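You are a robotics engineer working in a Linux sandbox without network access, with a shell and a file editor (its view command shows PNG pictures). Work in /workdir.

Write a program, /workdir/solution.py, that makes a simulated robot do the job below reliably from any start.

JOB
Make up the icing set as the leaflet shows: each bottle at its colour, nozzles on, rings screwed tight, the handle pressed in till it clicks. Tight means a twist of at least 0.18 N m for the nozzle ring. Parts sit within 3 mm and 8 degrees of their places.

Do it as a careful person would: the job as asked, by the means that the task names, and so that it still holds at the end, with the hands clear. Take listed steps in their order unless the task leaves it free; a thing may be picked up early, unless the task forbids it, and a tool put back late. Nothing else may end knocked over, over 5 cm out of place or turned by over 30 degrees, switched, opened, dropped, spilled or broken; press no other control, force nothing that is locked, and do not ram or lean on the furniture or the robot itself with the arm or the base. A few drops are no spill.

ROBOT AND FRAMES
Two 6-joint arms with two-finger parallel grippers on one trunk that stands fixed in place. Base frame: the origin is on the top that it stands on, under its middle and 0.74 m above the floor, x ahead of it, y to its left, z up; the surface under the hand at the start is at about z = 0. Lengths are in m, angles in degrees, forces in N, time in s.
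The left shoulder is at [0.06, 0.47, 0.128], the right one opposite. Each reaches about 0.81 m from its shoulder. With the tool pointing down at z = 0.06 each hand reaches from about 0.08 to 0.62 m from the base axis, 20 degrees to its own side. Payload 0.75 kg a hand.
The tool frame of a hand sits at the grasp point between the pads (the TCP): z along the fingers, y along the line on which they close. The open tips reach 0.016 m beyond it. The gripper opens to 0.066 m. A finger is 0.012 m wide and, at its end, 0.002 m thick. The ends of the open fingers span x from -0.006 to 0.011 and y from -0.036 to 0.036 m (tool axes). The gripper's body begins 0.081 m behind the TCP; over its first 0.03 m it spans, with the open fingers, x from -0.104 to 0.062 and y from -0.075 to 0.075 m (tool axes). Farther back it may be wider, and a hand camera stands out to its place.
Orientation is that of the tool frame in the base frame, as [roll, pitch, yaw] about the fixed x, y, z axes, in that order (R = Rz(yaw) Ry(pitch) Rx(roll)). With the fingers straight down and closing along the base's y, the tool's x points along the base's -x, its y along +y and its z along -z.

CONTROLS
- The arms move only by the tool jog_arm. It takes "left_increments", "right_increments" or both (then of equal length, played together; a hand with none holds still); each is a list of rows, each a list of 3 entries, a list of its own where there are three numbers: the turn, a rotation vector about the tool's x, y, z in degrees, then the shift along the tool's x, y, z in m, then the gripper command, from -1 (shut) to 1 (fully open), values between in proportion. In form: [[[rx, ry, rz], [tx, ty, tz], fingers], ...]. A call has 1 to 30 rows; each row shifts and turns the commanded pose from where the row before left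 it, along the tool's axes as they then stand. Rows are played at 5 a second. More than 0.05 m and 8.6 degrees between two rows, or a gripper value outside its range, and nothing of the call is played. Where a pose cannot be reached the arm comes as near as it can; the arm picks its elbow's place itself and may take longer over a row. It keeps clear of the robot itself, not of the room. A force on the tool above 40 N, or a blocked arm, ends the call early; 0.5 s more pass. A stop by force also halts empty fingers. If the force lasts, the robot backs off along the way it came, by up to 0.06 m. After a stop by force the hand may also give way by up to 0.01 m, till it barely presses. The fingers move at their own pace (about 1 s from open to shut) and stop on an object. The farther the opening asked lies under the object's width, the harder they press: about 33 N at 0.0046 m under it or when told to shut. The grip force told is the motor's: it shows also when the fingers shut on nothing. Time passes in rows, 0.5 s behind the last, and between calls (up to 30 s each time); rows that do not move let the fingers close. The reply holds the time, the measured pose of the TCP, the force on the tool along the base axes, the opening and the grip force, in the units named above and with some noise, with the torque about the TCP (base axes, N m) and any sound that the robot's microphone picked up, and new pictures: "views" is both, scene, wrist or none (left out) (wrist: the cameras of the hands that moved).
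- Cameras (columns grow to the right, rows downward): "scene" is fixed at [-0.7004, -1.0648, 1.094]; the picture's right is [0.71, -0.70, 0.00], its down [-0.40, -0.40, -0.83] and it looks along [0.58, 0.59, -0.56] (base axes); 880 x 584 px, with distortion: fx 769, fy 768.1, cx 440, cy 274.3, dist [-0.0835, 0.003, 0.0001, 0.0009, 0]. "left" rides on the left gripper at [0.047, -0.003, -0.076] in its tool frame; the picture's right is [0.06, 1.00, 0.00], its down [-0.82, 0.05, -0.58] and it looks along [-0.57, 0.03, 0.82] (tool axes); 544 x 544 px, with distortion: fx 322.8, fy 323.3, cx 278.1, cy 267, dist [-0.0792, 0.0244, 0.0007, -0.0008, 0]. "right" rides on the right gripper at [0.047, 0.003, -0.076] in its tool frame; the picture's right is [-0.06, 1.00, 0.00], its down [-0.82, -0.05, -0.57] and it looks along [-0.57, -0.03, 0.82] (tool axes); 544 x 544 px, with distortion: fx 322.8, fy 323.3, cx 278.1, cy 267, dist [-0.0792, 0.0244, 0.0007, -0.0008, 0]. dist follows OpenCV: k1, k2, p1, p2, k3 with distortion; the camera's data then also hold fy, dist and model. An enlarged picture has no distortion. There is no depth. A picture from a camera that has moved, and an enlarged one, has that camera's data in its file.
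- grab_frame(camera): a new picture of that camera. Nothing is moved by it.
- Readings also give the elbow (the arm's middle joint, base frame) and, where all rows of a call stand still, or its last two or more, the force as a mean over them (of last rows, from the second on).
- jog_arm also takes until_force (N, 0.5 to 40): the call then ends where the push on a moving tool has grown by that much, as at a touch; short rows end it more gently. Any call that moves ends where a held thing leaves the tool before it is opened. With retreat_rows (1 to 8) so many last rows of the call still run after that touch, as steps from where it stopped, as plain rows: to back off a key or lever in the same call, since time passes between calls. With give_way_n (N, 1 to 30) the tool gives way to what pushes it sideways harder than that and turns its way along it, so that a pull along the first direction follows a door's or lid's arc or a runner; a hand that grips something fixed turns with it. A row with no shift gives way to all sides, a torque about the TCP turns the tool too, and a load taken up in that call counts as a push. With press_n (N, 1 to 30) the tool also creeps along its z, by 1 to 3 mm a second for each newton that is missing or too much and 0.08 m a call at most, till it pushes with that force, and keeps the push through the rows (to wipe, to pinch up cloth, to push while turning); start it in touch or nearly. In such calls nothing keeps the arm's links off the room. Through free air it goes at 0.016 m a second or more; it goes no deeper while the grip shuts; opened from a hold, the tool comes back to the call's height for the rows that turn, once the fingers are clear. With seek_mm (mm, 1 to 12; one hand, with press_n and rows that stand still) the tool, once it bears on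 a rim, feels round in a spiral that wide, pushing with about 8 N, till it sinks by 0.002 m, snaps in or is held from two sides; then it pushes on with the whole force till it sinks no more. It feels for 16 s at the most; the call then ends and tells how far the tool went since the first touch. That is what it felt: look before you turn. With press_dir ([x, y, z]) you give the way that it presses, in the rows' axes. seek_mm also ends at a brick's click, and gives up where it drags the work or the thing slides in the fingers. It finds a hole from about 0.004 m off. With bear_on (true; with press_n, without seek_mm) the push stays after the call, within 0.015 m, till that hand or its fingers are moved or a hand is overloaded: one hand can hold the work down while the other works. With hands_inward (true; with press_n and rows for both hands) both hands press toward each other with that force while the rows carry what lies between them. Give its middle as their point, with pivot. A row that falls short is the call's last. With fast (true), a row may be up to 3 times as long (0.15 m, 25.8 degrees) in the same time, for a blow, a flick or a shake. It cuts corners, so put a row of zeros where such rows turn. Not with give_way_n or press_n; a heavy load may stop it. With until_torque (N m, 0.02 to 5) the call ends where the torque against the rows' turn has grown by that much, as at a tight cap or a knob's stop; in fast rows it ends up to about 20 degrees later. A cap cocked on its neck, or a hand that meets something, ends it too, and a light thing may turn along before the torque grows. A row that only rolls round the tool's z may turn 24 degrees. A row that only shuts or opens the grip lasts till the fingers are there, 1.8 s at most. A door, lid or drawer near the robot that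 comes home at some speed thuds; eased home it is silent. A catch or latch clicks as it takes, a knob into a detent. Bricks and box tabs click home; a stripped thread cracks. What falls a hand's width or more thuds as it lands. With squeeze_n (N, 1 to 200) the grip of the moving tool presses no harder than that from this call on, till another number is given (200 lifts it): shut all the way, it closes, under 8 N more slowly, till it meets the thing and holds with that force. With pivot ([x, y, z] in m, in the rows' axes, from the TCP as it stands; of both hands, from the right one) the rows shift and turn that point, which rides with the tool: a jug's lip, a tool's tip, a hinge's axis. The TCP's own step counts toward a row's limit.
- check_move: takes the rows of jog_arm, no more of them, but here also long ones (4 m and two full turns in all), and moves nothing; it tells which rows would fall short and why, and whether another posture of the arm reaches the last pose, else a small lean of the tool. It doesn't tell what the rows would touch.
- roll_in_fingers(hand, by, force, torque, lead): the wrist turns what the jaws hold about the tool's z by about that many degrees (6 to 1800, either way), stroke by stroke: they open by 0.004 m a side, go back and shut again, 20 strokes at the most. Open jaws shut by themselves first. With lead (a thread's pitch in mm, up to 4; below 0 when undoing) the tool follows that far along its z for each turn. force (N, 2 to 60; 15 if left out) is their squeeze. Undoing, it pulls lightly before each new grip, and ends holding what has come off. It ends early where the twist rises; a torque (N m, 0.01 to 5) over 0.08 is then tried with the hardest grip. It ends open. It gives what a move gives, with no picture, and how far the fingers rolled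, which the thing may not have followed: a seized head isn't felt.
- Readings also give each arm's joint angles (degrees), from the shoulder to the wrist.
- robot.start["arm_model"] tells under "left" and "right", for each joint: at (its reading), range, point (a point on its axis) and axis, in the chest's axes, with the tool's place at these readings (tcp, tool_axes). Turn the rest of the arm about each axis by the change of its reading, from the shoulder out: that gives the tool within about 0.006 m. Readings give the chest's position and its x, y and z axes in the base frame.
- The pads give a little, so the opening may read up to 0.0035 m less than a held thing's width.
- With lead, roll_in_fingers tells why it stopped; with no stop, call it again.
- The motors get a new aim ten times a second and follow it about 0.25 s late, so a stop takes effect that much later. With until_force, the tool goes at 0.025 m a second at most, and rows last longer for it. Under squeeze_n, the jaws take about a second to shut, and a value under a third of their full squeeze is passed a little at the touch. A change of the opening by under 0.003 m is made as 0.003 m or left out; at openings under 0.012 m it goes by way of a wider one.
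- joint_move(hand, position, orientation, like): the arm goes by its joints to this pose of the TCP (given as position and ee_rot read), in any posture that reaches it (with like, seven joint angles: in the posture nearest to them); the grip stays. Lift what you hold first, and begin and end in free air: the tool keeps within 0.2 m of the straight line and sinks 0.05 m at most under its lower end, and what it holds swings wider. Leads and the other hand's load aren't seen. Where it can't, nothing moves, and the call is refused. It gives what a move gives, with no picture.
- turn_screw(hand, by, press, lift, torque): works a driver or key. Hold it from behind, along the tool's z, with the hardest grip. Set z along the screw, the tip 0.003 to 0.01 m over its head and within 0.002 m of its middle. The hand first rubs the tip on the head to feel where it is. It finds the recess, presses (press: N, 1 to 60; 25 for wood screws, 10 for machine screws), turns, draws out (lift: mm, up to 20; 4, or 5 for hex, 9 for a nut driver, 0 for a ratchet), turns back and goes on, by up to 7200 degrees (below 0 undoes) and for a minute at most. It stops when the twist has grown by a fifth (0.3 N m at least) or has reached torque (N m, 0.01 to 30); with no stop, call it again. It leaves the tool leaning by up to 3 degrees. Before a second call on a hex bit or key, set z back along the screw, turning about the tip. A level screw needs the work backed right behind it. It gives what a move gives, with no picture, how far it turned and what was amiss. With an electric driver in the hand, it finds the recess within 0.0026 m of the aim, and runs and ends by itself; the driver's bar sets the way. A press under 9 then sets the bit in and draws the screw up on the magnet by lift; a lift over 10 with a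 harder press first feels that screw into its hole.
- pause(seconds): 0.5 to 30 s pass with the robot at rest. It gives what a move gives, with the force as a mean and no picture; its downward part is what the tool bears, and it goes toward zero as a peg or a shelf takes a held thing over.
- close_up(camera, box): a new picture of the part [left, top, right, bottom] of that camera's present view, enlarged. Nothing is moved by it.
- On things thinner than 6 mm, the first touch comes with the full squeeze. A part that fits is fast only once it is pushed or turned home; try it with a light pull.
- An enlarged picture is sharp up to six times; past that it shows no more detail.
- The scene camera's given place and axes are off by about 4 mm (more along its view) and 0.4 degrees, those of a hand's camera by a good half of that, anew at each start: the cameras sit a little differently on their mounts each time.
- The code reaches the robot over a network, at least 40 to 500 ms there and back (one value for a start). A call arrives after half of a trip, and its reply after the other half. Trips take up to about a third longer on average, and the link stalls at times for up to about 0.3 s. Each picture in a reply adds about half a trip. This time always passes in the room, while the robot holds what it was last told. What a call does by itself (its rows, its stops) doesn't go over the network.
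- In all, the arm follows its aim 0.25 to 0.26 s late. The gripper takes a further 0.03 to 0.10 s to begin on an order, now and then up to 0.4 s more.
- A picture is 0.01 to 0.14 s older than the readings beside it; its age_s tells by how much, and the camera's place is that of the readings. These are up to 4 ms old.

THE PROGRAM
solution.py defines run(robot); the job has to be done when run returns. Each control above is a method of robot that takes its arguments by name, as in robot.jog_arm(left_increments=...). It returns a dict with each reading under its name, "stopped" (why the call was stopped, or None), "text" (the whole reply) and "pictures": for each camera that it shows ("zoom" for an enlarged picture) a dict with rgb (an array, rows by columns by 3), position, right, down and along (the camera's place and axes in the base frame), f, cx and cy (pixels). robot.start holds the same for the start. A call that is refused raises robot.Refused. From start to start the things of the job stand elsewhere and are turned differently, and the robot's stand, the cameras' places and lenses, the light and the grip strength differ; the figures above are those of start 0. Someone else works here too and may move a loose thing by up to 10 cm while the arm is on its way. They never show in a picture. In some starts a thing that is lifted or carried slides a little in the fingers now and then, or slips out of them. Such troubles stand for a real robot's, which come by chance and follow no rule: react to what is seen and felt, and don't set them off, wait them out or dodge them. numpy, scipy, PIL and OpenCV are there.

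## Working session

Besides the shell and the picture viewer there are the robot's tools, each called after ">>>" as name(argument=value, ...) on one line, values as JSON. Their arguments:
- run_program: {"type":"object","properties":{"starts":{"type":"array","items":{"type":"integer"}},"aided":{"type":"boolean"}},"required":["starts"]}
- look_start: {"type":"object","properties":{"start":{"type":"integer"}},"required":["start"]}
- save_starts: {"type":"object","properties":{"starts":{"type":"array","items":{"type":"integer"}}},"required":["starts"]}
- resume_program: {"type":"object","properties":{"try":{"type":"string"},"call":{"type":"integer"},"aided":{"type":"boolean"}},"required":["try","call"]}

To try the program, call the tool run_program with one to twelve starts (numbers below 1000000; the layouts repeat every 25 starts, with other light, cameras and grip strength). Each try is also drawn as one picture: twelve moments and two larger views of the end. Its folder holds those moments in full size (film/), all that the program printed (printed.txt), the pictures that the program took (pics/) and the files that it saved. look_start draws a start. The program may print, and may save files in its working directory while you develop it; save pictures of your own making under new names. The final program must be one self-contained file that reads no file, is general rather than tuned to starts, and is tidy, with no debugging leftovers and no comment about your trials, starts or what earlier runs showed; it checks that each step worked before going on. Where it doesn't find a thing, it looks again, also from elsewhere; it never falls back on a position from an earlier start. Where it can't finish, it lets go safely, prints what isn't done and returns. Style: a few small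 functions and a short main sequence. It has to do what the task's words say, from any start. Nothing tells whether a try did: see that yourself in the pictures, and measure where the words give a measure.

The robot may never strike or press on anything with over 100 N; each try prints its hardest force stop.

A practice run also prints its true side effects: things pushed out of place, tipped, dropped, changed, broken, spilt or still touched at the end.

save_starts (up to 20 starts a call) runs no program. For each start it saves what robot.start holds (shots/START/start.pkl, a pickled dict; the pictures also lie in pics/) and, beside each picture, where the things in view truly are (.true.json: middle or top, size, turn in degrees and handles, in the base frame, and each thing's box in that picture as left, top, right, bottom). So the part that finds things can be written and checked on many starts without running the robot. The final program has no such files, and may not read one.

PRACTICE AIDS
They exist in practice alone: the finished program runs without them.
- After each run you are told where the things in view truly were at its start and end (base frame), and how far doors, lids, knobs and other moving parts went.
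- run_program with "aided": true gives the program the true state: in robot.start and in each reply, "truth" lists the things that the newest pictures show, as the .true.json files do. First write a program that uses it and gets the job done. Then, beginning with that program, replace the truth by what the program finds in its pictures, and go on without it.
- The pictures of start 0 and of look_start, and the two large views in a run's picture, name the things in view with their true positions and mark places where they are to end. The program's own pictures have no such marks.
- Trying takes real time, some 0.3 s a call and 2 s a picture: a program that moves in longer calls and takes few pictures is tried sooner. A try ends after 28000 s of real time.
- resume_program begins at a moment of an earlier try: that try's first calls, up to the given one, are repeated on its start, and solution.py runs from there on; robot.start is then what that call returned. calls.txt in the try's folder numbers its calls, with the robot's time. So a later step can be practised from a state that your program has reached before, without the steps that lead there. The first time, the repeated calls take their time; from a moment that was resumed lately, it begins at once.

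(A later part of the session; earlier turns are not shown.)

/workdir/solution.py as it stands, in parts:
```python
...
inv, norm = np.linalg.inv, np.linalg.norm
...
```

>>> run_program(starts=[504,512,513,522,523,525,528,530,535,542])

```text
start 504: the program ran to its end; ended at 1402 s after 882 calls; force stops 0; side effects: none; picture: runs/036_start504/film.png
truly, at the start (base frame, m): icing caddy middle [0.331, 0.04, 0.031], turned -86.0 degrees; pink icing bottle middle [0.342, -0.185, 0.049], turned -177.0 degrees; star nozzle middle [0.158, 0.2, 0.016], turned 167.0 degrees; yellow icing bottle middle [0.379, 0.197, 0.049], turned 148.0 degrees; star nozzle middle [0.205, 0.252, 0.016], turned -22.0 degrees; blue icing bottle middle [0.439, -0.183, 0.049], turned 61.0 degrees; star nozzle middle [0.358, 0.261, 0.016], turned -79.0 degrees; green icing bottle middle [0.448, 0.282, 0.049], turned -32.0 degrees; star nozzle middle [0.279, 0.219, 0.016], turned -105.0 degrees; nozzle ring middle [0.15, -0.046, 0.009], turned -112.0 degrees; nozzle ring middle [0.18, -0.247, 0.009], turned 95.0 degrees; nozzle ring middle [0.223, -0.105, 0.009], turned -85.0 degrees; nozzle ring middle [0.244, -0.222, 0.009], turned -113.0 degrees; caddy handle middle [0.297, 0.336, 0.012], turned 124.0 degrees; handle block middle [0.28, 0.39, 0.014], turned -90.0 degrees; icing set leaflet middle [0.641, 0.089, 0.133], turned -94.0 degrees
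truly, at the end (base frame, m): icing caddy middle [0.331, 0.04, 0.031], turned -86.0 degrees; pink icing bottle middle [0.379, 0.095, 0.061], turned -89.0 degrees; star nozzle middle [0.386, -0.008, 0.118], turned -180.0 degrees; yellow icing bottle middle [0.386, -0.009, 0.061], turned 91.0 degrees; star nozzle middle [0.282, -0.015, 0.118], turned -35.0 degrees; blue icing bottle middle [0.275, 0.088, 0.061], turned 91.0 degrees; star nozzle middle [0.275, 0.089, 0.118], turned -108.0 degrees; green icing bottle middle [0.282, -0.015, 0.061], turned -89.0 degrees; star nozzle middle [0.379, 0.095, 0.118], turned -117.0 degrees; nozzle ring middle [0.379, 0.095, 0.099], turned -152.0 degrees; nozzle ring middle [0.282, -0.015, 0.099], turned 105.0 degrees; nozzle ring middle [0.275, 0.088, 0.099], turned -63.0 degrees; nozzle ring middle [0.386, -0.009, 0.099], turned -133.0 degrees; caddy handle middle [0.331, 0.04, 0.108], turned 112.0 degrees; handle block middle [0.28, 0.39, 0.014], turned -90.0 degrees
Trouble: the nozzle is not where it should be
A ring is tight at 0.41 N m.
A ring is tight at 0.30 N m.
A ring is tight at 0.38 N m.
A ring is tight at 0.31 N m.
The handle has clicked home.

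start 512: the program ran to its end; ended at 1368 s after 842 calls; force stops 0; side effects: none; picture: runs/036_start512/film.png
truly, at the start (base frame, m): icing caddy middle [0.296, -0.035, 0.031], turned -93.0 degrees; pink icing bottle middle [0.43, -0.379, 0.049], turned 94.0 degrees; star nozzle middle [0.219, 0.11, 0.016], turned -154.0 degrees; yellow icing bottle middle [0.449, 0.105, 0.049], turned -75.0 degrees; star nozzle middle [0.164, 0.262, 0.016], turned 36.0 degrees; blue icing bottle middle [0.439, -0.203, 0.049], turned -34.0 degrees; star nozzle middle [0.319, 0.136, 0.016], turned 11.0 degrees; green icing bottle middle [0.454, 0.279, 0.049], turned -144.0 degrees; star nozzle middle [0.248, 0.207, 0.016], turned 82.0 degrees; nozzle ring middle [0.107, -0.171, 0.009], turned 138.0 degrees; nozzle ring middle [0.168, -0.241, 0.009], turned -60.0 degrees; nozzle ring middle [0.247, -0.215, 0.009], turned 42.0 degrees; nozzle ring middle [0.355, -0.29, 0.009], turned 171.0 degrees; caddy handle middle [0.376, 0.288, 0.012], turned -147.0 degrees; handle block middle [0.28, 0.29, 0.014], turned -90.0 degrees; icing set leaflet middle [0.642, -0.046, 0.133], turned -93.0 degrees
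truly, at the end (base frame, m): icing caddy middle [0.296, -0.035, 0.031], turned -93.0 degrees; pink icing bottle middle [0.351, 0.014, 0.061], turned 174.0 degrees; star nozzle middle [0.345, -0.09, 0.118], turned 80.0 degrees; yellow icing bottle middle [0.344, -0.09, 0.061], turned -96.0 degrees; star nozzle middle [0.247, 0.02, 0.118], turned 20.0 degrees; blue icing bottle middle [0.247, 0.02, 0.061], turned -6.0 degrees; star nozzle middle [0.35, 0.014, 0.118], turned -10.0 degrees; green icing bottle middle [0.241, -0.084, 0.061], turned 174.0 degrees; star nozzle middle [0.24, -0.084, 0.118], turned 90.0 degrees; nozzle ring middle [0.241, -0.084, 0.099], turned 48.0 degrees; nozzle ring middle [0.344, -0.09, 0.099], turned -26.0 degrees; nozzle ring middle [0.247, 0.02, 0.099], turned -15.0 degrees; nozzle ring middle [0.351, 0.014, 0.099], turned -158.0 degrees; caddy handle middle [0.296, -0.035, 0.108], turned 107.0 degrees; handle block middle [0.28, 0.29, 0.014], turned -90.0 degrees
A ring is tight at 0.41 N m.
A ring is tight at 0.35 N m.
A ring is tight at 0.31 N m.
A ring is tight at 0.45 N m.
The handle has clicked home.

start 513: the program ran to its end; ended at 1481 s after 771 calls; force stops 0; side effects: none; picture: runs/036_start513/film.png
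truly, at the start (base frame, m): icing caddy middle [0.31, 0.076, 0.031], turned -90.0 degrees; pink icing bottle middle [0.33, -0.266, 0.049], turned 98.0 degrees; star nozzle middle [0.056, 0.099, 0.016], turned -49.0 degrees; yellow icing bottle middle [0.384, 0.257, 0.049], turned -108.0 degrees; star nozzle middle [0.208, 0.311, 0.016], turned 27.0 degrees; blue icing bottle middle [0.39, -0.075, 0.049], turned 152.0 degrees; star nozzle middle [0.168, 0.173, 0.016], turned -57.0 degrees; green icing bottle middle [0.429, 0.404, 0.049], turned -155.0 degrees; star nozzle middle [0.301, 0.217, 0.016], turned -60.0 degrees; nozzle ring middle [0.159, 0.019, 0.009], turned 114.0 degrees; nozzle ring middle [0.238, -0.125, 0.009], turned 54.0 degrees; nozzle ring middle [0.309, -0.097, 0.009], turned -87.0 degrees; nozzle ring middle [0.406, -0.204, 0.009], turned -18.0 degrees; caddy handle middle [0.265, 0.486, 0.012], turned 115.0 degrees; icing set leaflet middle [0.623, -0.023, 0.133], turned -85.0 degrees; handle block middle [0.28, 0.39, 0.014], turned -90.0 degrees
truly, at the end (base frame, m): icing caddy middle [0.31, 0.076, 0.031], turned -90.0 degrees; pink icing bottle middle [0.362, 0.128, 0.061], turned 177.0 degrees; star nozzle middle [0.258, 0.128, 0.118], turned -31.0 degrees; yellow icing bottle middle [0.362, 0.024, 0.061], turned 178.0 degrees; star nozzle middle [0.259, 0.024, 0.118], turned 9.0 degrees; blue icing bottle middle [0.258, 0.128, 0.061], turned 178.0 degrees; star nozzle middle [0.362, 0.024, 0.118], turned -134.0 degrees; green icing bottle middle [0.258, 0.024, 0.061], turned 88.0 degrees; star nozzle middle [0.363, 0.128, 0.118], turned 160.0 degrees; nozzle ring middle [0.362, 0.128, 0.099], turned 41.0 degrees; nozzle ring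 middle [0.258, 0.128, 0.099], turned 41.0 degrees; nozzle ring middle [0.258, 0.024, 0.099], turned -52.0 degrees; nozzle ring middle [0.362, 0.024, 0.099], turned 14.0 degrees; caddy handle middle [0.31, 0.076, 0.108], turned 94.0 degrees; handle block middle [0.28, 0.39, 0.014], turned -90.0 degrees
A ring is tight at 0.49 N m.
A ring is tight at 0.30 N m.
A ring is tight at 0.40 N m.
A ring is tight at 0.33 N m.
The handle has clicked home.

start 522: the program ran to its end; ended at 1428 s after 894 calls; force stops 0; side effects: none; picture: runs/036_start522/film.png
truly, at the start (base frame, m): icing caddy middle [0.28, 0.034, 0.031], turned 86.0 degrees; pink icing bottle middle [0.398, -0.261, 0.049], turned 169.0 degrees; star nozzle middle [0.143, 0.155, 0.016], turned 97.0 degrees; yellow icing bottle middle [0.34, 0.214, 0.049], turned 31.0 degrees; star nozzle middle [0.019, 0.132, 0.016], turned 72.0 degrees; blue icing bottle middle [0.223, -0.179, 0.049], turned -99.0 degrees; star nozzle middle [0.253, 0.172, 0.016], turned 169.0 degrees; green icing bottle middle [0.367, 0.32, 0.049], turned 117.0 degrees; star nozzle middle [0.254, 0.238, 0.016], turned -78.0 degrees; nozzle ring middle [0.104, -0.111, 0.009], turned -123.0 degrees; nozzle ring middle [0.136, -0.248, 0.009], turned -19.0 degrees; nozzle ring middle [0.193, -0.118, 0.009], turned 175.0 degrees; nozzle ring middle [0.174, -0.318, 0.009], turned 75.0 degrees; caddy handle middle [0.203, 0.354, 0.074], turned -64.0 degrees; icing set leaflet middle [0.579, 0.106, 0.133], turned -93.0 degrees; handle block middle [0.203, 0.354, 0.014], turned -64.0 degrees
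truly, at the end (base frame, m): icing caddy middle [0.28, 0.034, 0.031], turned 86.0 degrees; pink icing bottle middle [0.224, -0.014, 0.061], turned -96.0 degrees; star nozzle middle [0.224, -0.014, 0.118], turned 14.0 degrees; yellow icing bottle middle [0.231, 0.089, 0.061], turned -6.0 degrees; star nozzle middle [0.328, -0.021, 0.118], turned 92.0 degrees; blue icing bottle middle [0.328, -0.021, 0.061], turned -96.0 degrees; star nozzle middle [0.231, 0.089, 0.118], turned 176.0 degrees; green icing bottle middle [0.335, 0.083, 0.061], turned 84.0 degrees; star nozzle middle [0.335, 0.082, 0.118], turned -94.0 degrees; nozzle ring middle [0.335, 0.083, 0.099], turned -93.0 degrees; nozzle ring middle [0.328, -0.021, 0.099], turned -90.0 degrees; nozzle ring middle [0.231, 0.089, 0.099], turned 136.0 degrees; nozzle ring middle [0.224, -0.014, 0.099], turned 78.0 degrees; caddy handle middle [0.28, 0.034, 0.108], turned -82.0 degrees; handle block middle [0.203, 0.355, 0.014], turned -64.0 degrees
Trouble: the ring cannot be put there as it is held
A ring is tight at 0.35 N m.
A ring is tight at 0.30 N m.
A ring is tight at 0.37 N m.
A ring is tight at 0.33 N m.
The handle has clicked home.

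start 523: the program ran to its end; ended at 1503 s after 889 calls; force stops 0; side effects: none; picture: runs/036_start523/film.png
truly, at the start (base frame, m): icing caddy middle [0.201, -0.018, 0.031], turned -101.0 degrees; pink icing bottle middle [0.264, -0.379, 0.049], turned 115.0 degrees; star nozzle middle [0.056, 0.093, 0.016], turned -104.0 degrees; yellow icing bottle middle [0.299, 0.182, 0.049], turned 99.0 degrees; star nozzle middle [0.109, 0.213, 0.016], turned 24.0 degrees; blue icing bottle middle [0.358, -0.192, 0.049], turned 73.0 degrees; star nozzle middle [0.204, 0.147, 0.016], turned 165.0 degrees; green icing bottle middle [0.407, 0.199, 0.049], turned 2.0 degrees; star nozzle middle [0.264, 0.254, 0.016], turned -138.0 degrees; nozzle ring middle [0.0, -0.25, 0.009], turned -175.0 degrees; nozzle ring middle [0.061, -0.333, 0.009], turned 43.0 degrees; nozzle ring middle [0.287, -0.2, 0.009], turned -53.0 degrees; nozzle ring middle [0.143, -0.195, 0.009], turned -101.0 degrees; caddy handle middle [0.374, 0.348, 0.012], turned 55.0 degrees; handle block middle [0.18, 0.29, 0.014], turned -90.0 degrees; icing set leaflet middle [0.544, -0.095, 0.133], turned -92.0 degrees
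truly, at the end (base frame, m): icing caddy middle [0.201, -0.018, 0.031], turned -101.0 degrees; pink icing bottle middle [0.262, 0.023, 0.061], turned 166.0 degrees; star nozzle middle [0.241, -0.079, 0.118], turned -132.0 degrees; yellow icing bottle middle [0.242, -0.079, 0.061], turned 76.0 degrees; star nozzle middle [0.262, 0.023, 0.118], turned 23.0 degrees; blue icing bottle middle [0.16, 0.044, 0.061], turned 76.0 degrees; star nozzle middle [0.139, -0.058, 0.118], turned 131.0 degrees; green icing bottle middle [0.14, -0.058, 0.061], turned -104.0 degrees; star nozzle middle [0.16, 0.044, 0.118], turned -165.0 degrees; nozzle ring middle [0.242, -0.079, 0.099], turned 72.0 degrees; nozzle ring middle [0.14, -0.058, 0.099], turned 54.0 degrees; nozzle ring middle [0.262, 0.023, 0.099], turned -28.0 degrees; nozzle ring middle [0.16, 0.044, 0.099], turned -81.0 degrees; caddy handle middle [0.201, -0.018, 0.108], turned 91.0 degrees; handle block middle [0.18, 0.29, 0.014], turned -90.0 degrees
Trouble: the ring is not where it should be
A ring is tight at 0.35 N m.
A ring is tight at 0.44 N m.
A ring is tight at 0.33 N m.
A ring is tight at 0.44 N m.
The handle has clicked home.

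start 525: the program ran to its end; ended at 1470 s after 864 calls; force stops 0; side effects: none; picture: runs/036_start525/film.png
truly, at the start (base frame, m): icing caddy middle [0.335, -0.05, 0.031], turned -13.0 degrees; pink icing bottle middle [0.443, -0.365, 0.049], turned -24.0 degrees; star nozzle middle [0.117, 0.038, 0.016], turned -155.0 degrees; yellow icing bottle middle [0.401, 0.175, 0.049], turned 19.0 degrees; star nozzle middle [0.082, 0.082, 0.016], turned -176.0 degrees; blue icing bottle middle [0.451, -0.266, 0.049], turned 81.0 degrees; star nozzle middle [0.324, 0.129, 0.016], turned -48.0 degrees; green icing bottle middle [0.409, 0.294, 0.049], turned 37.0 degrees; star nozzle middle [0.303, 0.21, 0.016], turned 64.0 degrees; nozzle ring middle [0.162, -0.119, 0.009], turned 58.0 degrees; nozzle ring middle [0.232, -0.288, 0.009], turned -106.0 degrees; nozzle ring middle [0.366, -0.209, 0.009], turned -74.0 degrees; nozzle ring middle [0.183, -0.219, 0.009], turned 116.0 degrees; handle block middle [0.139, 0.215, 0.014], turned -99.0 degrees; icing set leaflet middle [0.614, 0.016, 0.133], turned -94.0 degrees
truly, at the end (base frame, m): icing caddy middle [0.335, -0.05, 0.031], turned -13.0 degrees; pink icing bottle middle [0.296, 0.012, 0.061], turned 75.0 degrees; star nozzle middle [0.374, -0.112, 0.118], turned 172.0 degrees; yellow icing bottle middle [0.397, -0.011, 0.061], turned 75.0 degrees; star nozzle middle [0.273, -0.09, 0.118], turned 154.0 degrees; blue icing bottle middle [0.273, -0.09, 0.061], turned 165.0 degrees; star nozzle middle [0.396, -0.011, 0.118], turned -73.0 degrees; green icing bottle middle [0.374, -0.113, 0.061], turned -15.0 degrees; star nozzle middle [0.295, 0.012, 0.118], turned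 46.0 degrees; nozzle ring middle [0.397, -0.011, 0.099], turned 50.0 degrees; nozzle ring middle [0.374, -0.113, 0.099], turned -72.0 degrees; nozzle ring middle [0.273, -0.09, 0.099], turned -42.0 degrees; nozzle ring middle [0.296, 0.012, 0.099], turned 119.0 degrees; caddy handle middle [0.335, -0.05, 0.108], turned 127.0 degrees; handle block middle [0.139, 0.215, 0.014], turned -99.0 degrees
A ring is tight at 0.38 N m.
A ring is tight at 0.37 N m.
A ring is tight at 0.43 N m.
A ring is tight at 0.34 N m.
The handle has clicked home.

start 528: the program ran to its end; ended at 1390 s after 809 calls; force stops 0; side effects: none; picture: runs/036_start528/film.png
truly, at the start (base frame, m): icing caddy middle [0.208, 0.045, 0.031], turned 79.0 degrees; pink icing bottle middle [0.345, -0.269, 0.049], turned 61.0 degrees; star nozzle middle [0.063, 0.154, 0.016], turned 66.0 degrees; yellow icing bottle middle [0.273, 0.213, 0.049], turned 59.0 degrees; star nozzle middle [0.051, 0.285, 0.016], turned -9.0 degrees; blue icing bottle middle [0.363, -0.146, 0.049], turned -53.0 degrees; star nozzle middle [0.139, 0.21, 0.016], turned -49.0 degrees; green icing bottle middle [0.31, 0.344, 0.049], turned -74.0 degrees; star nozzle middle [0.108, 0.257, 0.016], turned 25.0 degrees; nozzle ring middle [0.171, -0.174, 0.009], turned -6.0 degrees; nozzle ring middle [0.045, -0.211, 0.009], turned -95.0 degrees; nozzle ring middle [0.168, -0.114, 0.009], turned 33.0 degrees; nozzle ring middle [0.126, -0.305, 0.009], turned -4.0 degrees; caddy handle middle [0.224, 0.404, 0.074], turned -86.0 degrees; icing set leaflet middle [0.531, 0.111, 0.133], turned -87.0 degrees; handle block middle [0.224, 0.404, 0.014], turned -86.0 degrees
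truly, at the end (base frame, m): icing caddy middle [0.208, 0.045, 0.031], turned 79.0 degrees; pink icing bottle middle [0.147, 0.004, 0.061], turned 77.0 degrees; star nozzle middle [0.167, 0.106, 0.118], turned 81.0 degrees; yellow icing bottle middle [0.167, 0.106, 0.061], turned -13.0 degrees; star nozzle middle [0.25, -0.016, 0.118], turned 10.0 degrees; blue icing bottle middle [0.249, -0.016, 0.061], turned -13.0 degrees; star nozzle middle [0.269, 0.087, 0.118], turned -63.0 degrees; green icing bottle middle [0.269, 0.086, 0.061], turned 167.0 degrees; star nozzle middle [0.147, 0.004, 0.118], turned 16.0 degrees; nozzle ring middle [0.147, 0.004, 0.099], turned -11.0 degrees; nozzle ring middle [0.249, -0.016, 0.099], turned 151.0 degrees; nozzle ring middle [0.269, 0.086, 0.099], turned -4.0 degrees; nozzle ring middle [0.167, 0.106, 0.099], turned -163.0 degrees; caddy handle middle [0.208, 0.045, 0.108], turned -127.0 degrees; handle block middle [0.224, 0.404, 0.014], turned -86.0 degrees
A ring is tight at 0.39 N m.
A ring is tight at 0.41 N m.
A ring is tight at 0.35 N m.
A ring is tight at 0.39 N m.
The handle has clicked home.

start 530: the program ran to its end; ended at 1685 s after 941 calls; force stops 0; side effects: none; picture: runs/036_start530/film.png
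truly, at the start (base frame, m): icing caddy middle [0.366, -0.011, 0.031], turned -5.0 degrees; pink icing bottle middle [0.491, -0.323, 0.049], turned -20.0 degrees; star nozzle middle [0.185, 0.14, 0.016], turned 122.0 degrees; yellow icing bottle middle [0.461, 0.146, 0.049], turned -51.0 degrees; star nozzle middle [0.192, 0.239, 0.016], turned 171.0 degrees; blue icing bottle middle [0.448, -0.194, 0.049], turned -169.0 degrees; star nozzle middle [0.336, 0.153, 0.016], turned -175.0 degrees; green icing bottle middle [0.486, 0.248, 0.049], turned -77.0 degrees; star nozzle middle [0.316, 0.195, 0.016], turned 176.0 degrees; nozzle ring middle [0.236, -0.204, 0.009], turned -45.0 degrees; nozzle ring middle [0.17, -0.278, 0.009], turned -102.0 degrees; nozzle ring middle [0.197, -0.128, 0.009], turned -63.0 degrees; nozzle ring middle [0.231, -0.299, 0.009], turned -62.0 degrees; caddy handle middle [0.284, 0.303, 0.074], turned -86.0 degrees; handle block middle [0.284, 0.303, 0.014], turned -86.0 degrees; icing set leaflet middle [0.622, -0.008, 0.133], turned -90.0 degrees
truly, at the end (base frame, m): icing caddy middle [0.366, -0.011, 0.031], turned -5.0 degrees; pink icing bottle middle [0.319, 0.046, 0.061], turned 82.0 degrees; star nozzle middle [0.413, -0.067, 0.118], turned 22.0 degrees; yellow icing bottle middle [0.423, 0.036, 0.061], turned -8.0 degrees; star nozzle middle [0.423, 0.037, 0.118], turned -179.0 degrees; blue icing bottle middle [0.31, -0.058, 0.061], turned -98.0 degrees; star nozzle middle [0.311, -0.058, 0.118], turned 157.0 degrees; green icing bottle middle [0.414, -0.067, 0.061], turned 172.0 degrees; star nozzle middle [0.319, 0.045, 0.118], turned 138.0 degrees; nozzle ring middle [0.414, -0.067, 0.099], turned -16.0 degrees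; nozzle ring middle [0.319, 0.046, 0.099], turned -107.0 degrees; nozzle ring middle [0.423, 0.036, 0.099], turned -1.0 degrees; nozzle ring middle [0.31, -0.058, 0.099], turned -32.0 degrees; caddy handle middle [0.366, -0.011, 0.108], turned -107.0 degrees; handle block middle [0.282, 0.303, 0.014], turned -86.0 degrees
A ring is tight at 0.30 N m.
A ring is tight at 0.30 N m.
A ring is tight at 0.33 N m.
A ring is tight at 0.36 N m.
The handle has clicked home.

start 535: the program ran to its end; ended at 1301 s after 825 calls; force stops 0; side effects: none; picture: runs/036_start535/film.png
truly, at the start (base frame, m): icing caddy middle [0.282, 0.015, 0.031], turned -91.0 degrees; pink icing bottle middle [0.352, -0.284, 0.049], turned -125.0 degrees; star nozzle middle [0.091, 0.003, 0.016], turned -53.0 degrees; yellow icing bottle middle [0.339, 0.196, 0.049], turned -117.0 degrees; star nozzle middle [0.041, 0.165, 0.016], turned -102.0 degrees; blue icing bottle middle [0.34, -0.186, 0.049], turned -162.0 degrees; star nozzle middle [0.222, 0.165, 0.016], turned -80.0 degrees; green icing bottle middle [0.4, 0.281, 0.049], turned -63.0 degrees; star nozzle middle [0.25, 0.225, 0.016], turned -97.0 degrees; nozzle ring middle [0.125, -0.12, 0.009], turned -103.0 degrees; nozzle ring middle [0.137, -0.261, 0.009], turned 33.0 degrees; nozzle ring middle [0.258, -0.121, 0.009], turned -8.0 degrees; nozzle ring middle [0.206, -0.214, 0.009], turned 83.0 degrees; caddy handle middle [0.228, 0.331, 0.012], turned 79.0 degrees; icing set leaflet middle [0.499, 0.006, 0.133], turned -91.0 degrees; handle block middle [0.255, 0.36, 0.014], turned -115.0 degrees
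truly, at the end (base frame, m): icing caddy middle [0.283, 0.015, 0.031], turned -91.0 degrees; pink icing bottle middle [0.335, 0.066, 0.061], turned -93.0 degrees; star nozzle middle [0.333, -0.037, 0.118], turned 138.0 degrees; yellow icing bottle middle [0.334, -0.038, 0.061], turned 177.0 degrees; star nozzle middle [0.23, -0.036, 0.118], turned -93.0 degrees; blue icing bottle middle [0.231, 0.068, 0.061], turned -93.0 degrees; star nozzle middle [0.335, 0.066, 0.118], turned -100.0 degrees; green icing bottle middle [0.23, -0.036, 0.061], turned -93.0 degrees; star nozzle middle [0.231, 0.067, 0.118], turned -124.0 degrees; nozzle ring middle [0.335, 0.066, 0.099], turned -86.0 degrees; nozzle ring middle [0.334, -0.038, 0.099], turned -55.0 degrees; nozzle ring middle [0.23, -0.036, 0.099], turned -17.0 degrees; nozzle ring middle [0.231, 0.068, 0.099], turned 78.0 degrees; caddy handle middle [0.283, 0.015, 0.108], turned 94.0 degrees; handle block middle [0.254, 0.361, 0.014], turned -116.0 degrees
A ring is tight at 0.31 N m.
A ring is tight at 0.38 N m.
A ring is tight at 0.45 N m.
A ring is tight at 0.42 N m.
The handle has clicked home.

start 542: the program ran to its end; ended at 1548 s after 854 calls; force stops 0; side effects: none; picture: runs/036_start542/film.png
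truly, at the start (base frame, m): icing caddy middle [0.249, 0.144, 0.031], turned -90.0 degrees; pink icing bottle middle [0.343, -0.141, 0.049], turned 116.0 degrees; star nozzle middle [0.202, 0.284, 0.016], turned -103.0 degrees; yellow icing bottle middle [0.354, 0.308, 0.049], turned -12.0 degrees; star nozzle middle [0.078, 0.346, 0.016], turned 91.0 degrees; blue icing bottle middle [0.347, -0.002, 0.049], turned 50.0 degrees; star nozzle middle [0.38, 0.239, 0.016], turned 94.0 degrees; green icing bottle middle [0.429, 0.41, 0.049], turned 110.0 degrees; star nozzle middle [0.285, 0.359, 0.016], turned -94.0 degrees; nozzle ring middle [0.149, -0.123, 0.009], turned -53.0 degrees; nozzle ring middle [0.164, -0.204, 0.009], turned -65.0 degrees; nozzle ring middle [0.257, -0.028, 0.009], turned -28.0 degrees; nozzle ring middle [0.264, -0.128, 0.009], turned -131.0 degrees; caddy handle middle [0.259, 0.531, 0.012], turned -169.0 degrees; icing set leaflet middle [0.535, 0.031, 0.133], turned -94.0 degrees; handle block middle [0.23, 0.44, 0.014], turned -90.0 degrees
truly, at the end (base frame, m): icing caddy middle [0.249, 0.144, 0.031], turned -90.0 degrees; pink icing bottle middle [0.302, 0.196, 0.061], turned 87.0 degrees; star nozzle middle [0.301, 0.092, 0.118], turned -106.0 degrees; yellow icing bottle middle [0.301, 0.092, 0.061], turned -93.0 degrees; star nozzle middle [0.197, 0.196, 0.118], turned 103.0 degrees; blue icing bottle middle [0.198, 0.196, 0.061], turned -3.0 degrees; star nozzle middle [0.197, 0.092, 0.118], turned 16.0 degrees; green icing bottle middle [0.197, 0.092, 0.061], turned -3.0 degrees; star nozzle middle [0.302, 0.195, 0.118], turned -114.0 degrees; nozzle ring middle [0.198, 0.196, 0.099], turned 9.0 degrees; nozzle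 ring middle [0.197, 0.092, 0.099], turned -72.0 degrees; nozzle ring middle [0.302, 0.196, 0.099], turned -13.0 degrees; nozzle ring middle [0.301, 0.092, 0.099], turned 67.0 degrees; caddy handle middle [0.249, 0.144, 0.108], turned 123.0 degrees; handle block middle [0.23, 0.44, 0.014], turned -90.0 degrees
Trouble: the ring is not where it should be
A ring is tight at 0.35 N m.
A ring is tight at 0.39 N m.
A ring is tight at 0.37 N m.
A ring is tight at 0.48 N m.
The handle has clicked home.
```

```bash
cd /workdir && cp solution.py solution_final_036.py && cp -r src src_v5; ls runs/036_start504 runs/036_start504/film; ls runs/036_start504/pics | wc -l; ls runs/036_start504/pics | tail -4; python3 - <<'E'
import numpy as np
# caddy(x,y,yaw); bottles pink,yellow,blue,green (x,y,yaw); nozzles; rings; handle  (mm, from the run's reply)
D={504:((331,40,-86),[(379,95,-89),(386,-9,91),(275,88,91),(282,-15,-89)],[(386,-8),(282,-15),(275,89),(379,95)],(331,40)),
512:((296,-35,-93),[(351,14,174),(344,-90,-96),(247,20,-6),(241,-84,174)],[(345,-90),(247,20),(350,14),(240,-84)],(296,-35)),
513:((310,76,-90),[(362,128,177),(362,24,178),(258,128,178),(258,24,88)],[(258,128),(259,24),(362,24),(363,128)],(310,76)),
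522:((280,34,86),[(224,-14,-96),(231,89,-6),(328,-21,-96),(335,83,84)],[(224,-14),(328,-21),(231,89),(335,82)],(280,34)),
523:((201,-18,-101),[(262,23,166),(242,-79,76),(160,44,76),(140,-58,-104)],[(241,-79),(262,23),(139,-58),(160,44)],(201,-18)),
525:((335,-50,-13),[(296,12,75),(397,-11,75),(273,-90,165),(374,-113,-15)],[(374,-112),(273,-90),(396,-11),(295,12)],(335,-50)),
528:((208,45,79),[(147,4,77),(167,106,-13),(249,-16,-13),(269,86,167)],[(167,106),(250,-16),(269,87),(147,4)],(208,45)),
530:((366,-11,-5),[(319,46,82),(423,36,-8),(310,-58,-98),(414,-67,172)],[(413,-67),(423,37),(311,-58),(319,45)],(366,-11)),
535:((283,15,-91),[(335,66,-93),(334,-38,177),(231,68,-93),(230,-36,-93)],[(333,-37),(230,-36),(335,66),(231,67)],(283,15)),
542:((249,144,-90),[(302,196,87),(301,92,-93),(198,196,-3),(197,92,-3)],[(301,92),(197,196),(197,92),(302,195)],(249,144))}
P=np.array([(-52,52),(52,52),(-52,-52),(52,-52)])
for k,(c,b,n,h) in D.items():
    a=np.radians(c[2]); R=np.array([[np.cos(a),-np.sin(a)],[np.sin(a),np.cos(a)]]); p=P@R.T+c[:2]; b=np.array(b); n=np.array(n)
    print(k,'bottle off %.1f mm'%np.linalg.norm(b[:,:2]-p,axis=1).max(),'turn %d'%abs((b[:,2]-c[2]+45)%90-45).max(),'nozzle off %.1f'%np.linalg.norm(n[:,None]-b[None,:,:2],axis=2).min(0).max(),'handle %.1f'%np.hypot(h[0]-c[0],h[1]-c[1]))
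E
for d in runs/036_*; do echo $d $(grep -c -i -E 'thud|crack|left the tool|slid' $d/calls.txt); done; head -3 runs/036_start504/calls.txt | cut -c1-200
```

```text
runs/036_start504:
calls.txt
film
film.png
pics
printed.txt
solution.py

runs/036_start504/film:
00_0s.png
01_41s.png
02_90s.png
03_176s.png
04_247s.png
05_344s.png
06_481s.png
07_659s.png
08_871s.png
09_1075s.png
10_1259s.png
11_1402s.png
320
923_left.json
923_left.png
937_left.json
937_left.png
504 bottle off 0.9 mm turn 3 nozzle off 1.0 handle 0.0
512 bottle off 1.3 mm turn 3 nozzle off 1.0 handle 0.0
513 bottle off 0.0 mm turn 3 nozzle off 1.0 handle 0.0
522 bottle off 0.9 mm turn 2 nozzle off 1.0 handle 0.0
523 bottle off 1.1 mm turn 3 nozzle off 1.0 handle 0.0
525 bottle off 1.1 mm turn 2 nozzle off 1.0 handle 0.0
528 bottle off 0.1 mm turn 2 nozzle off 1.0 handle 0.0
530 bottle off 0.8 mm turn 3 nozzle off 1.0 handle 0.0
535 bottle off 0.9 mm turn 2 nozzle off 1.4 handle 0.0
542 bottle off 1.0 mm turn 3 nozzle off 1.0 handle 0.0
runs/036_start504 0
runs/036_start512 0
runs/036_start513 0
runs/036_start522 0
runs/036_start523 0
runs/036_start525 0
runs/036_start528 0
runs/036_start530 0
runs/036_start535 0
runs/036_start542 0
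1 0.8 s joint_move
2 1.6 s joint_move
3 4.8 s jog_arm
```

View /workdir/runs/036_start522/film.png

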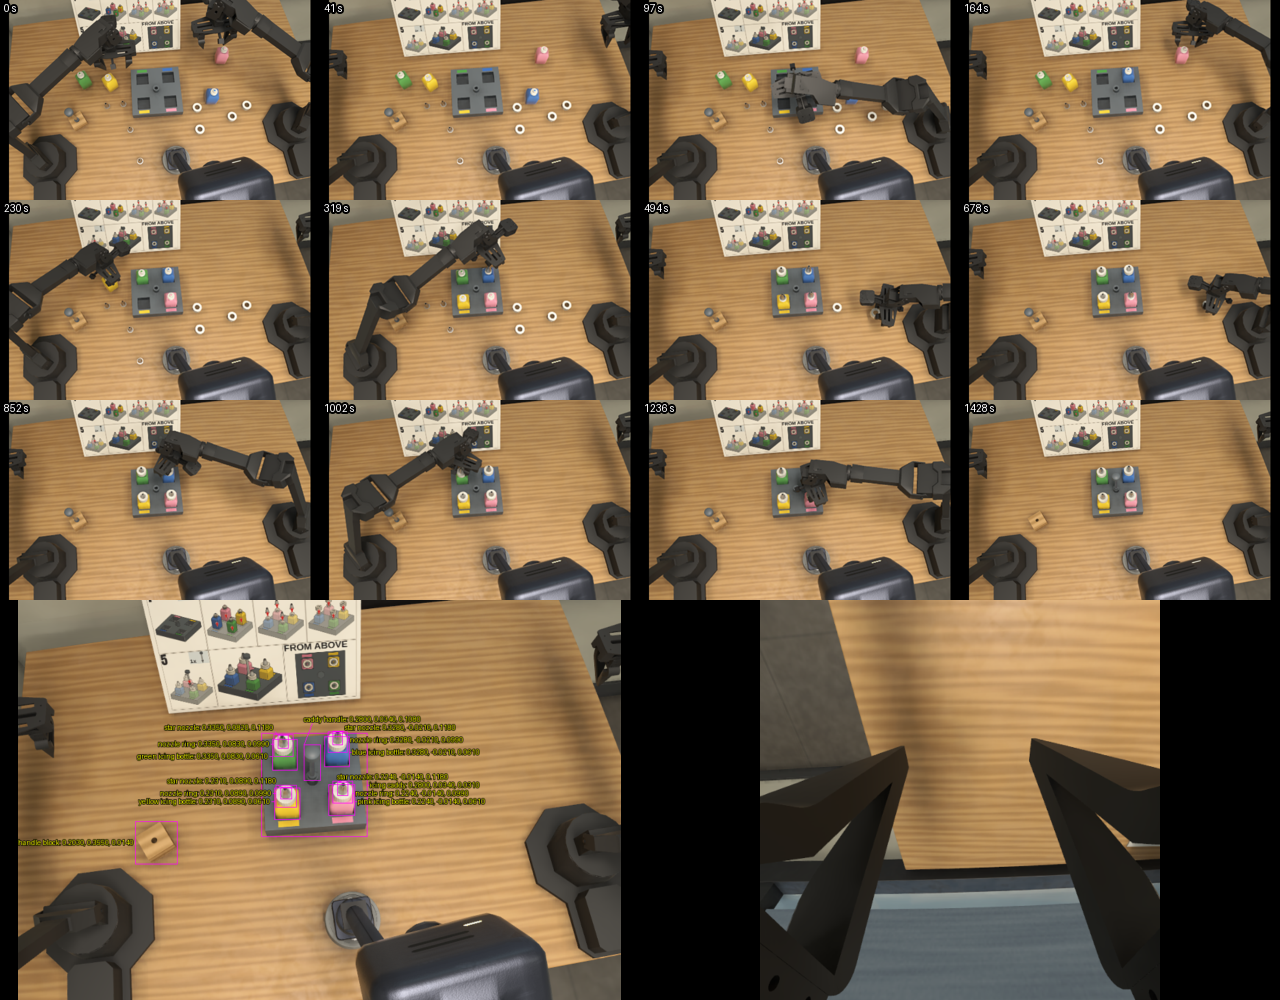

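```bash
cd /workdir && python3 - <<'E'
import glob,cv2,numpy as np,re
ims=[]
for d in sorted(glob.glob('runs/036_*')):
    im=cv2.imread(sorted(glob.glob(d+'/film/*.png'))[-1]); im=cv2.resize(im,(480,320),interpolation=cv2.INTER_AREA); cv2.putText(im,d[-3:],(5,22),0,.8,(0,255,255),2); ims.append(im)
ims+=[0*ims[0]]*2
cv2.imwrite('/tmp/ends036.png',np.vstack([np.hstack(ims[i:i+3]) for i in range(0,12,3)]))
for d in sorted(glob.glob('runs/03[12]_*')):
    try: t=open(d+'/notes.txt').read()
    except OSError: continue
    v=[float(x) for x in re.findall(r' free (-?[\d.]+)',t)]
    if v: print(d[-3:],len(v),'free-turn reading median %.3f max %.3f'%(np.median(v),max(v)))
E
```

```text
301 12 free-turn reading median 0.050 max 0.090
302 12 free-turn reading median 0.051 max 0.078
306 12 free-turn reading median 0.051 max 0.074
307 12 free-turn reading median 0.058 max 0.088
308 12 free-turn reading median 0.043 max 0.070
316 12 free-turn reading median 0.035 max 0.072
318 12 free-turn reading median 0.046 max 0.096
319 17 free-turn reading median 0.060 max 0.082
320 12 free-turn reading median 0.054 max 0.110
321 16 free-turn reading median 0.064 max 0.121
400 16 free-turn reading median 0.048 max 0.107
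403 12 free-turn reading median 0.055 max 0.121
405 17 free-turn reading median 0.051 max 0.105
409 12 free-turn reading median 0.035 max 0.093
410 12 free-turn reading median 0.057 max 0.079
411 17 free-turn reading median 0.048 max 0.081
414 12 free-turn reading median 0.040 max 0.075
415 12 free-turn reading median 0.056 max 0.099
417 12 free-turn reading median 0.032 max 0.077
424 12 free-turn reading median 0.039 max 0.095
```

View /tmp/ends036.png

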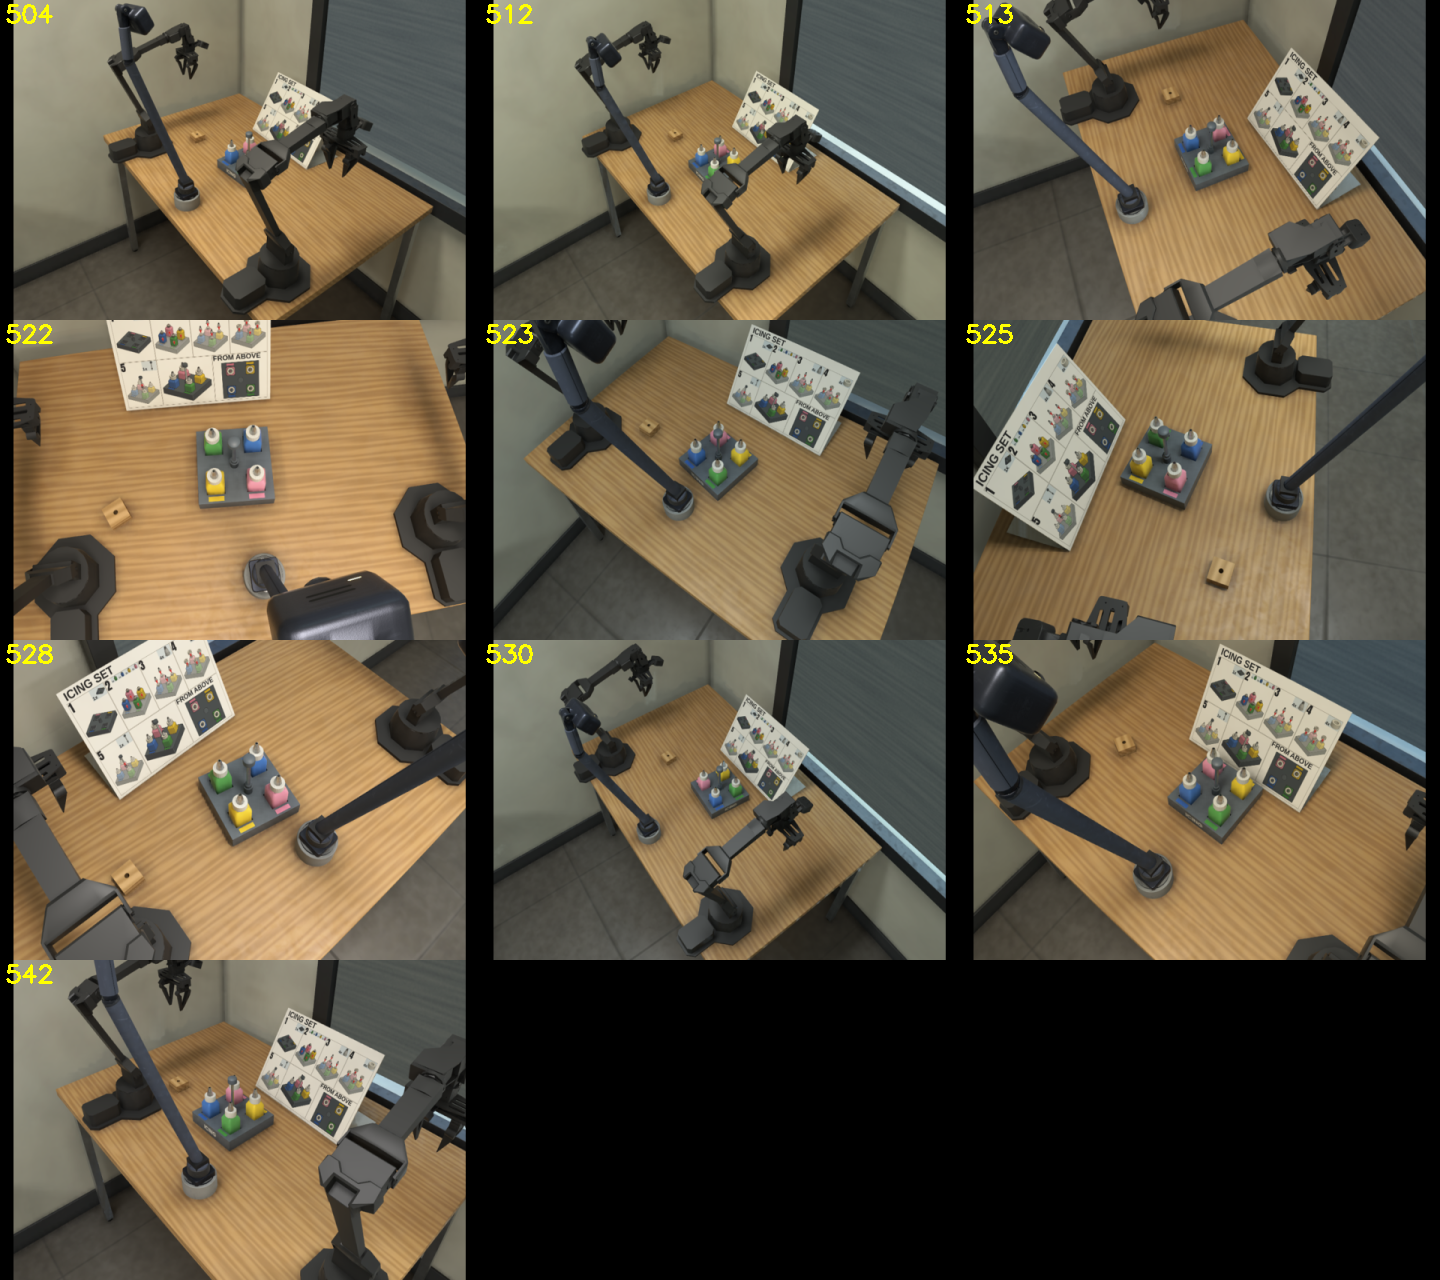

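```bash
cd /workdir && cmp solution.py runs/036_start504/solution.py && echo identical && cat runs/036_*/printed.txt | grep -o '0\.[0-9]*' | sort | sed -n '1p;$p' && cat runs/036_*/printed.txt | sed 's/ at 0.*//' | sort | uniq -c
```

```text
identical
0.30
0.49
     40 A ring is tight
     10 The handle has clicked home.
      1 Trouble: the nozzle is not where it should be
      1 Trouble: the ring cannot be put there as it is held
      2 Trouble: the ring is not where it should be
```

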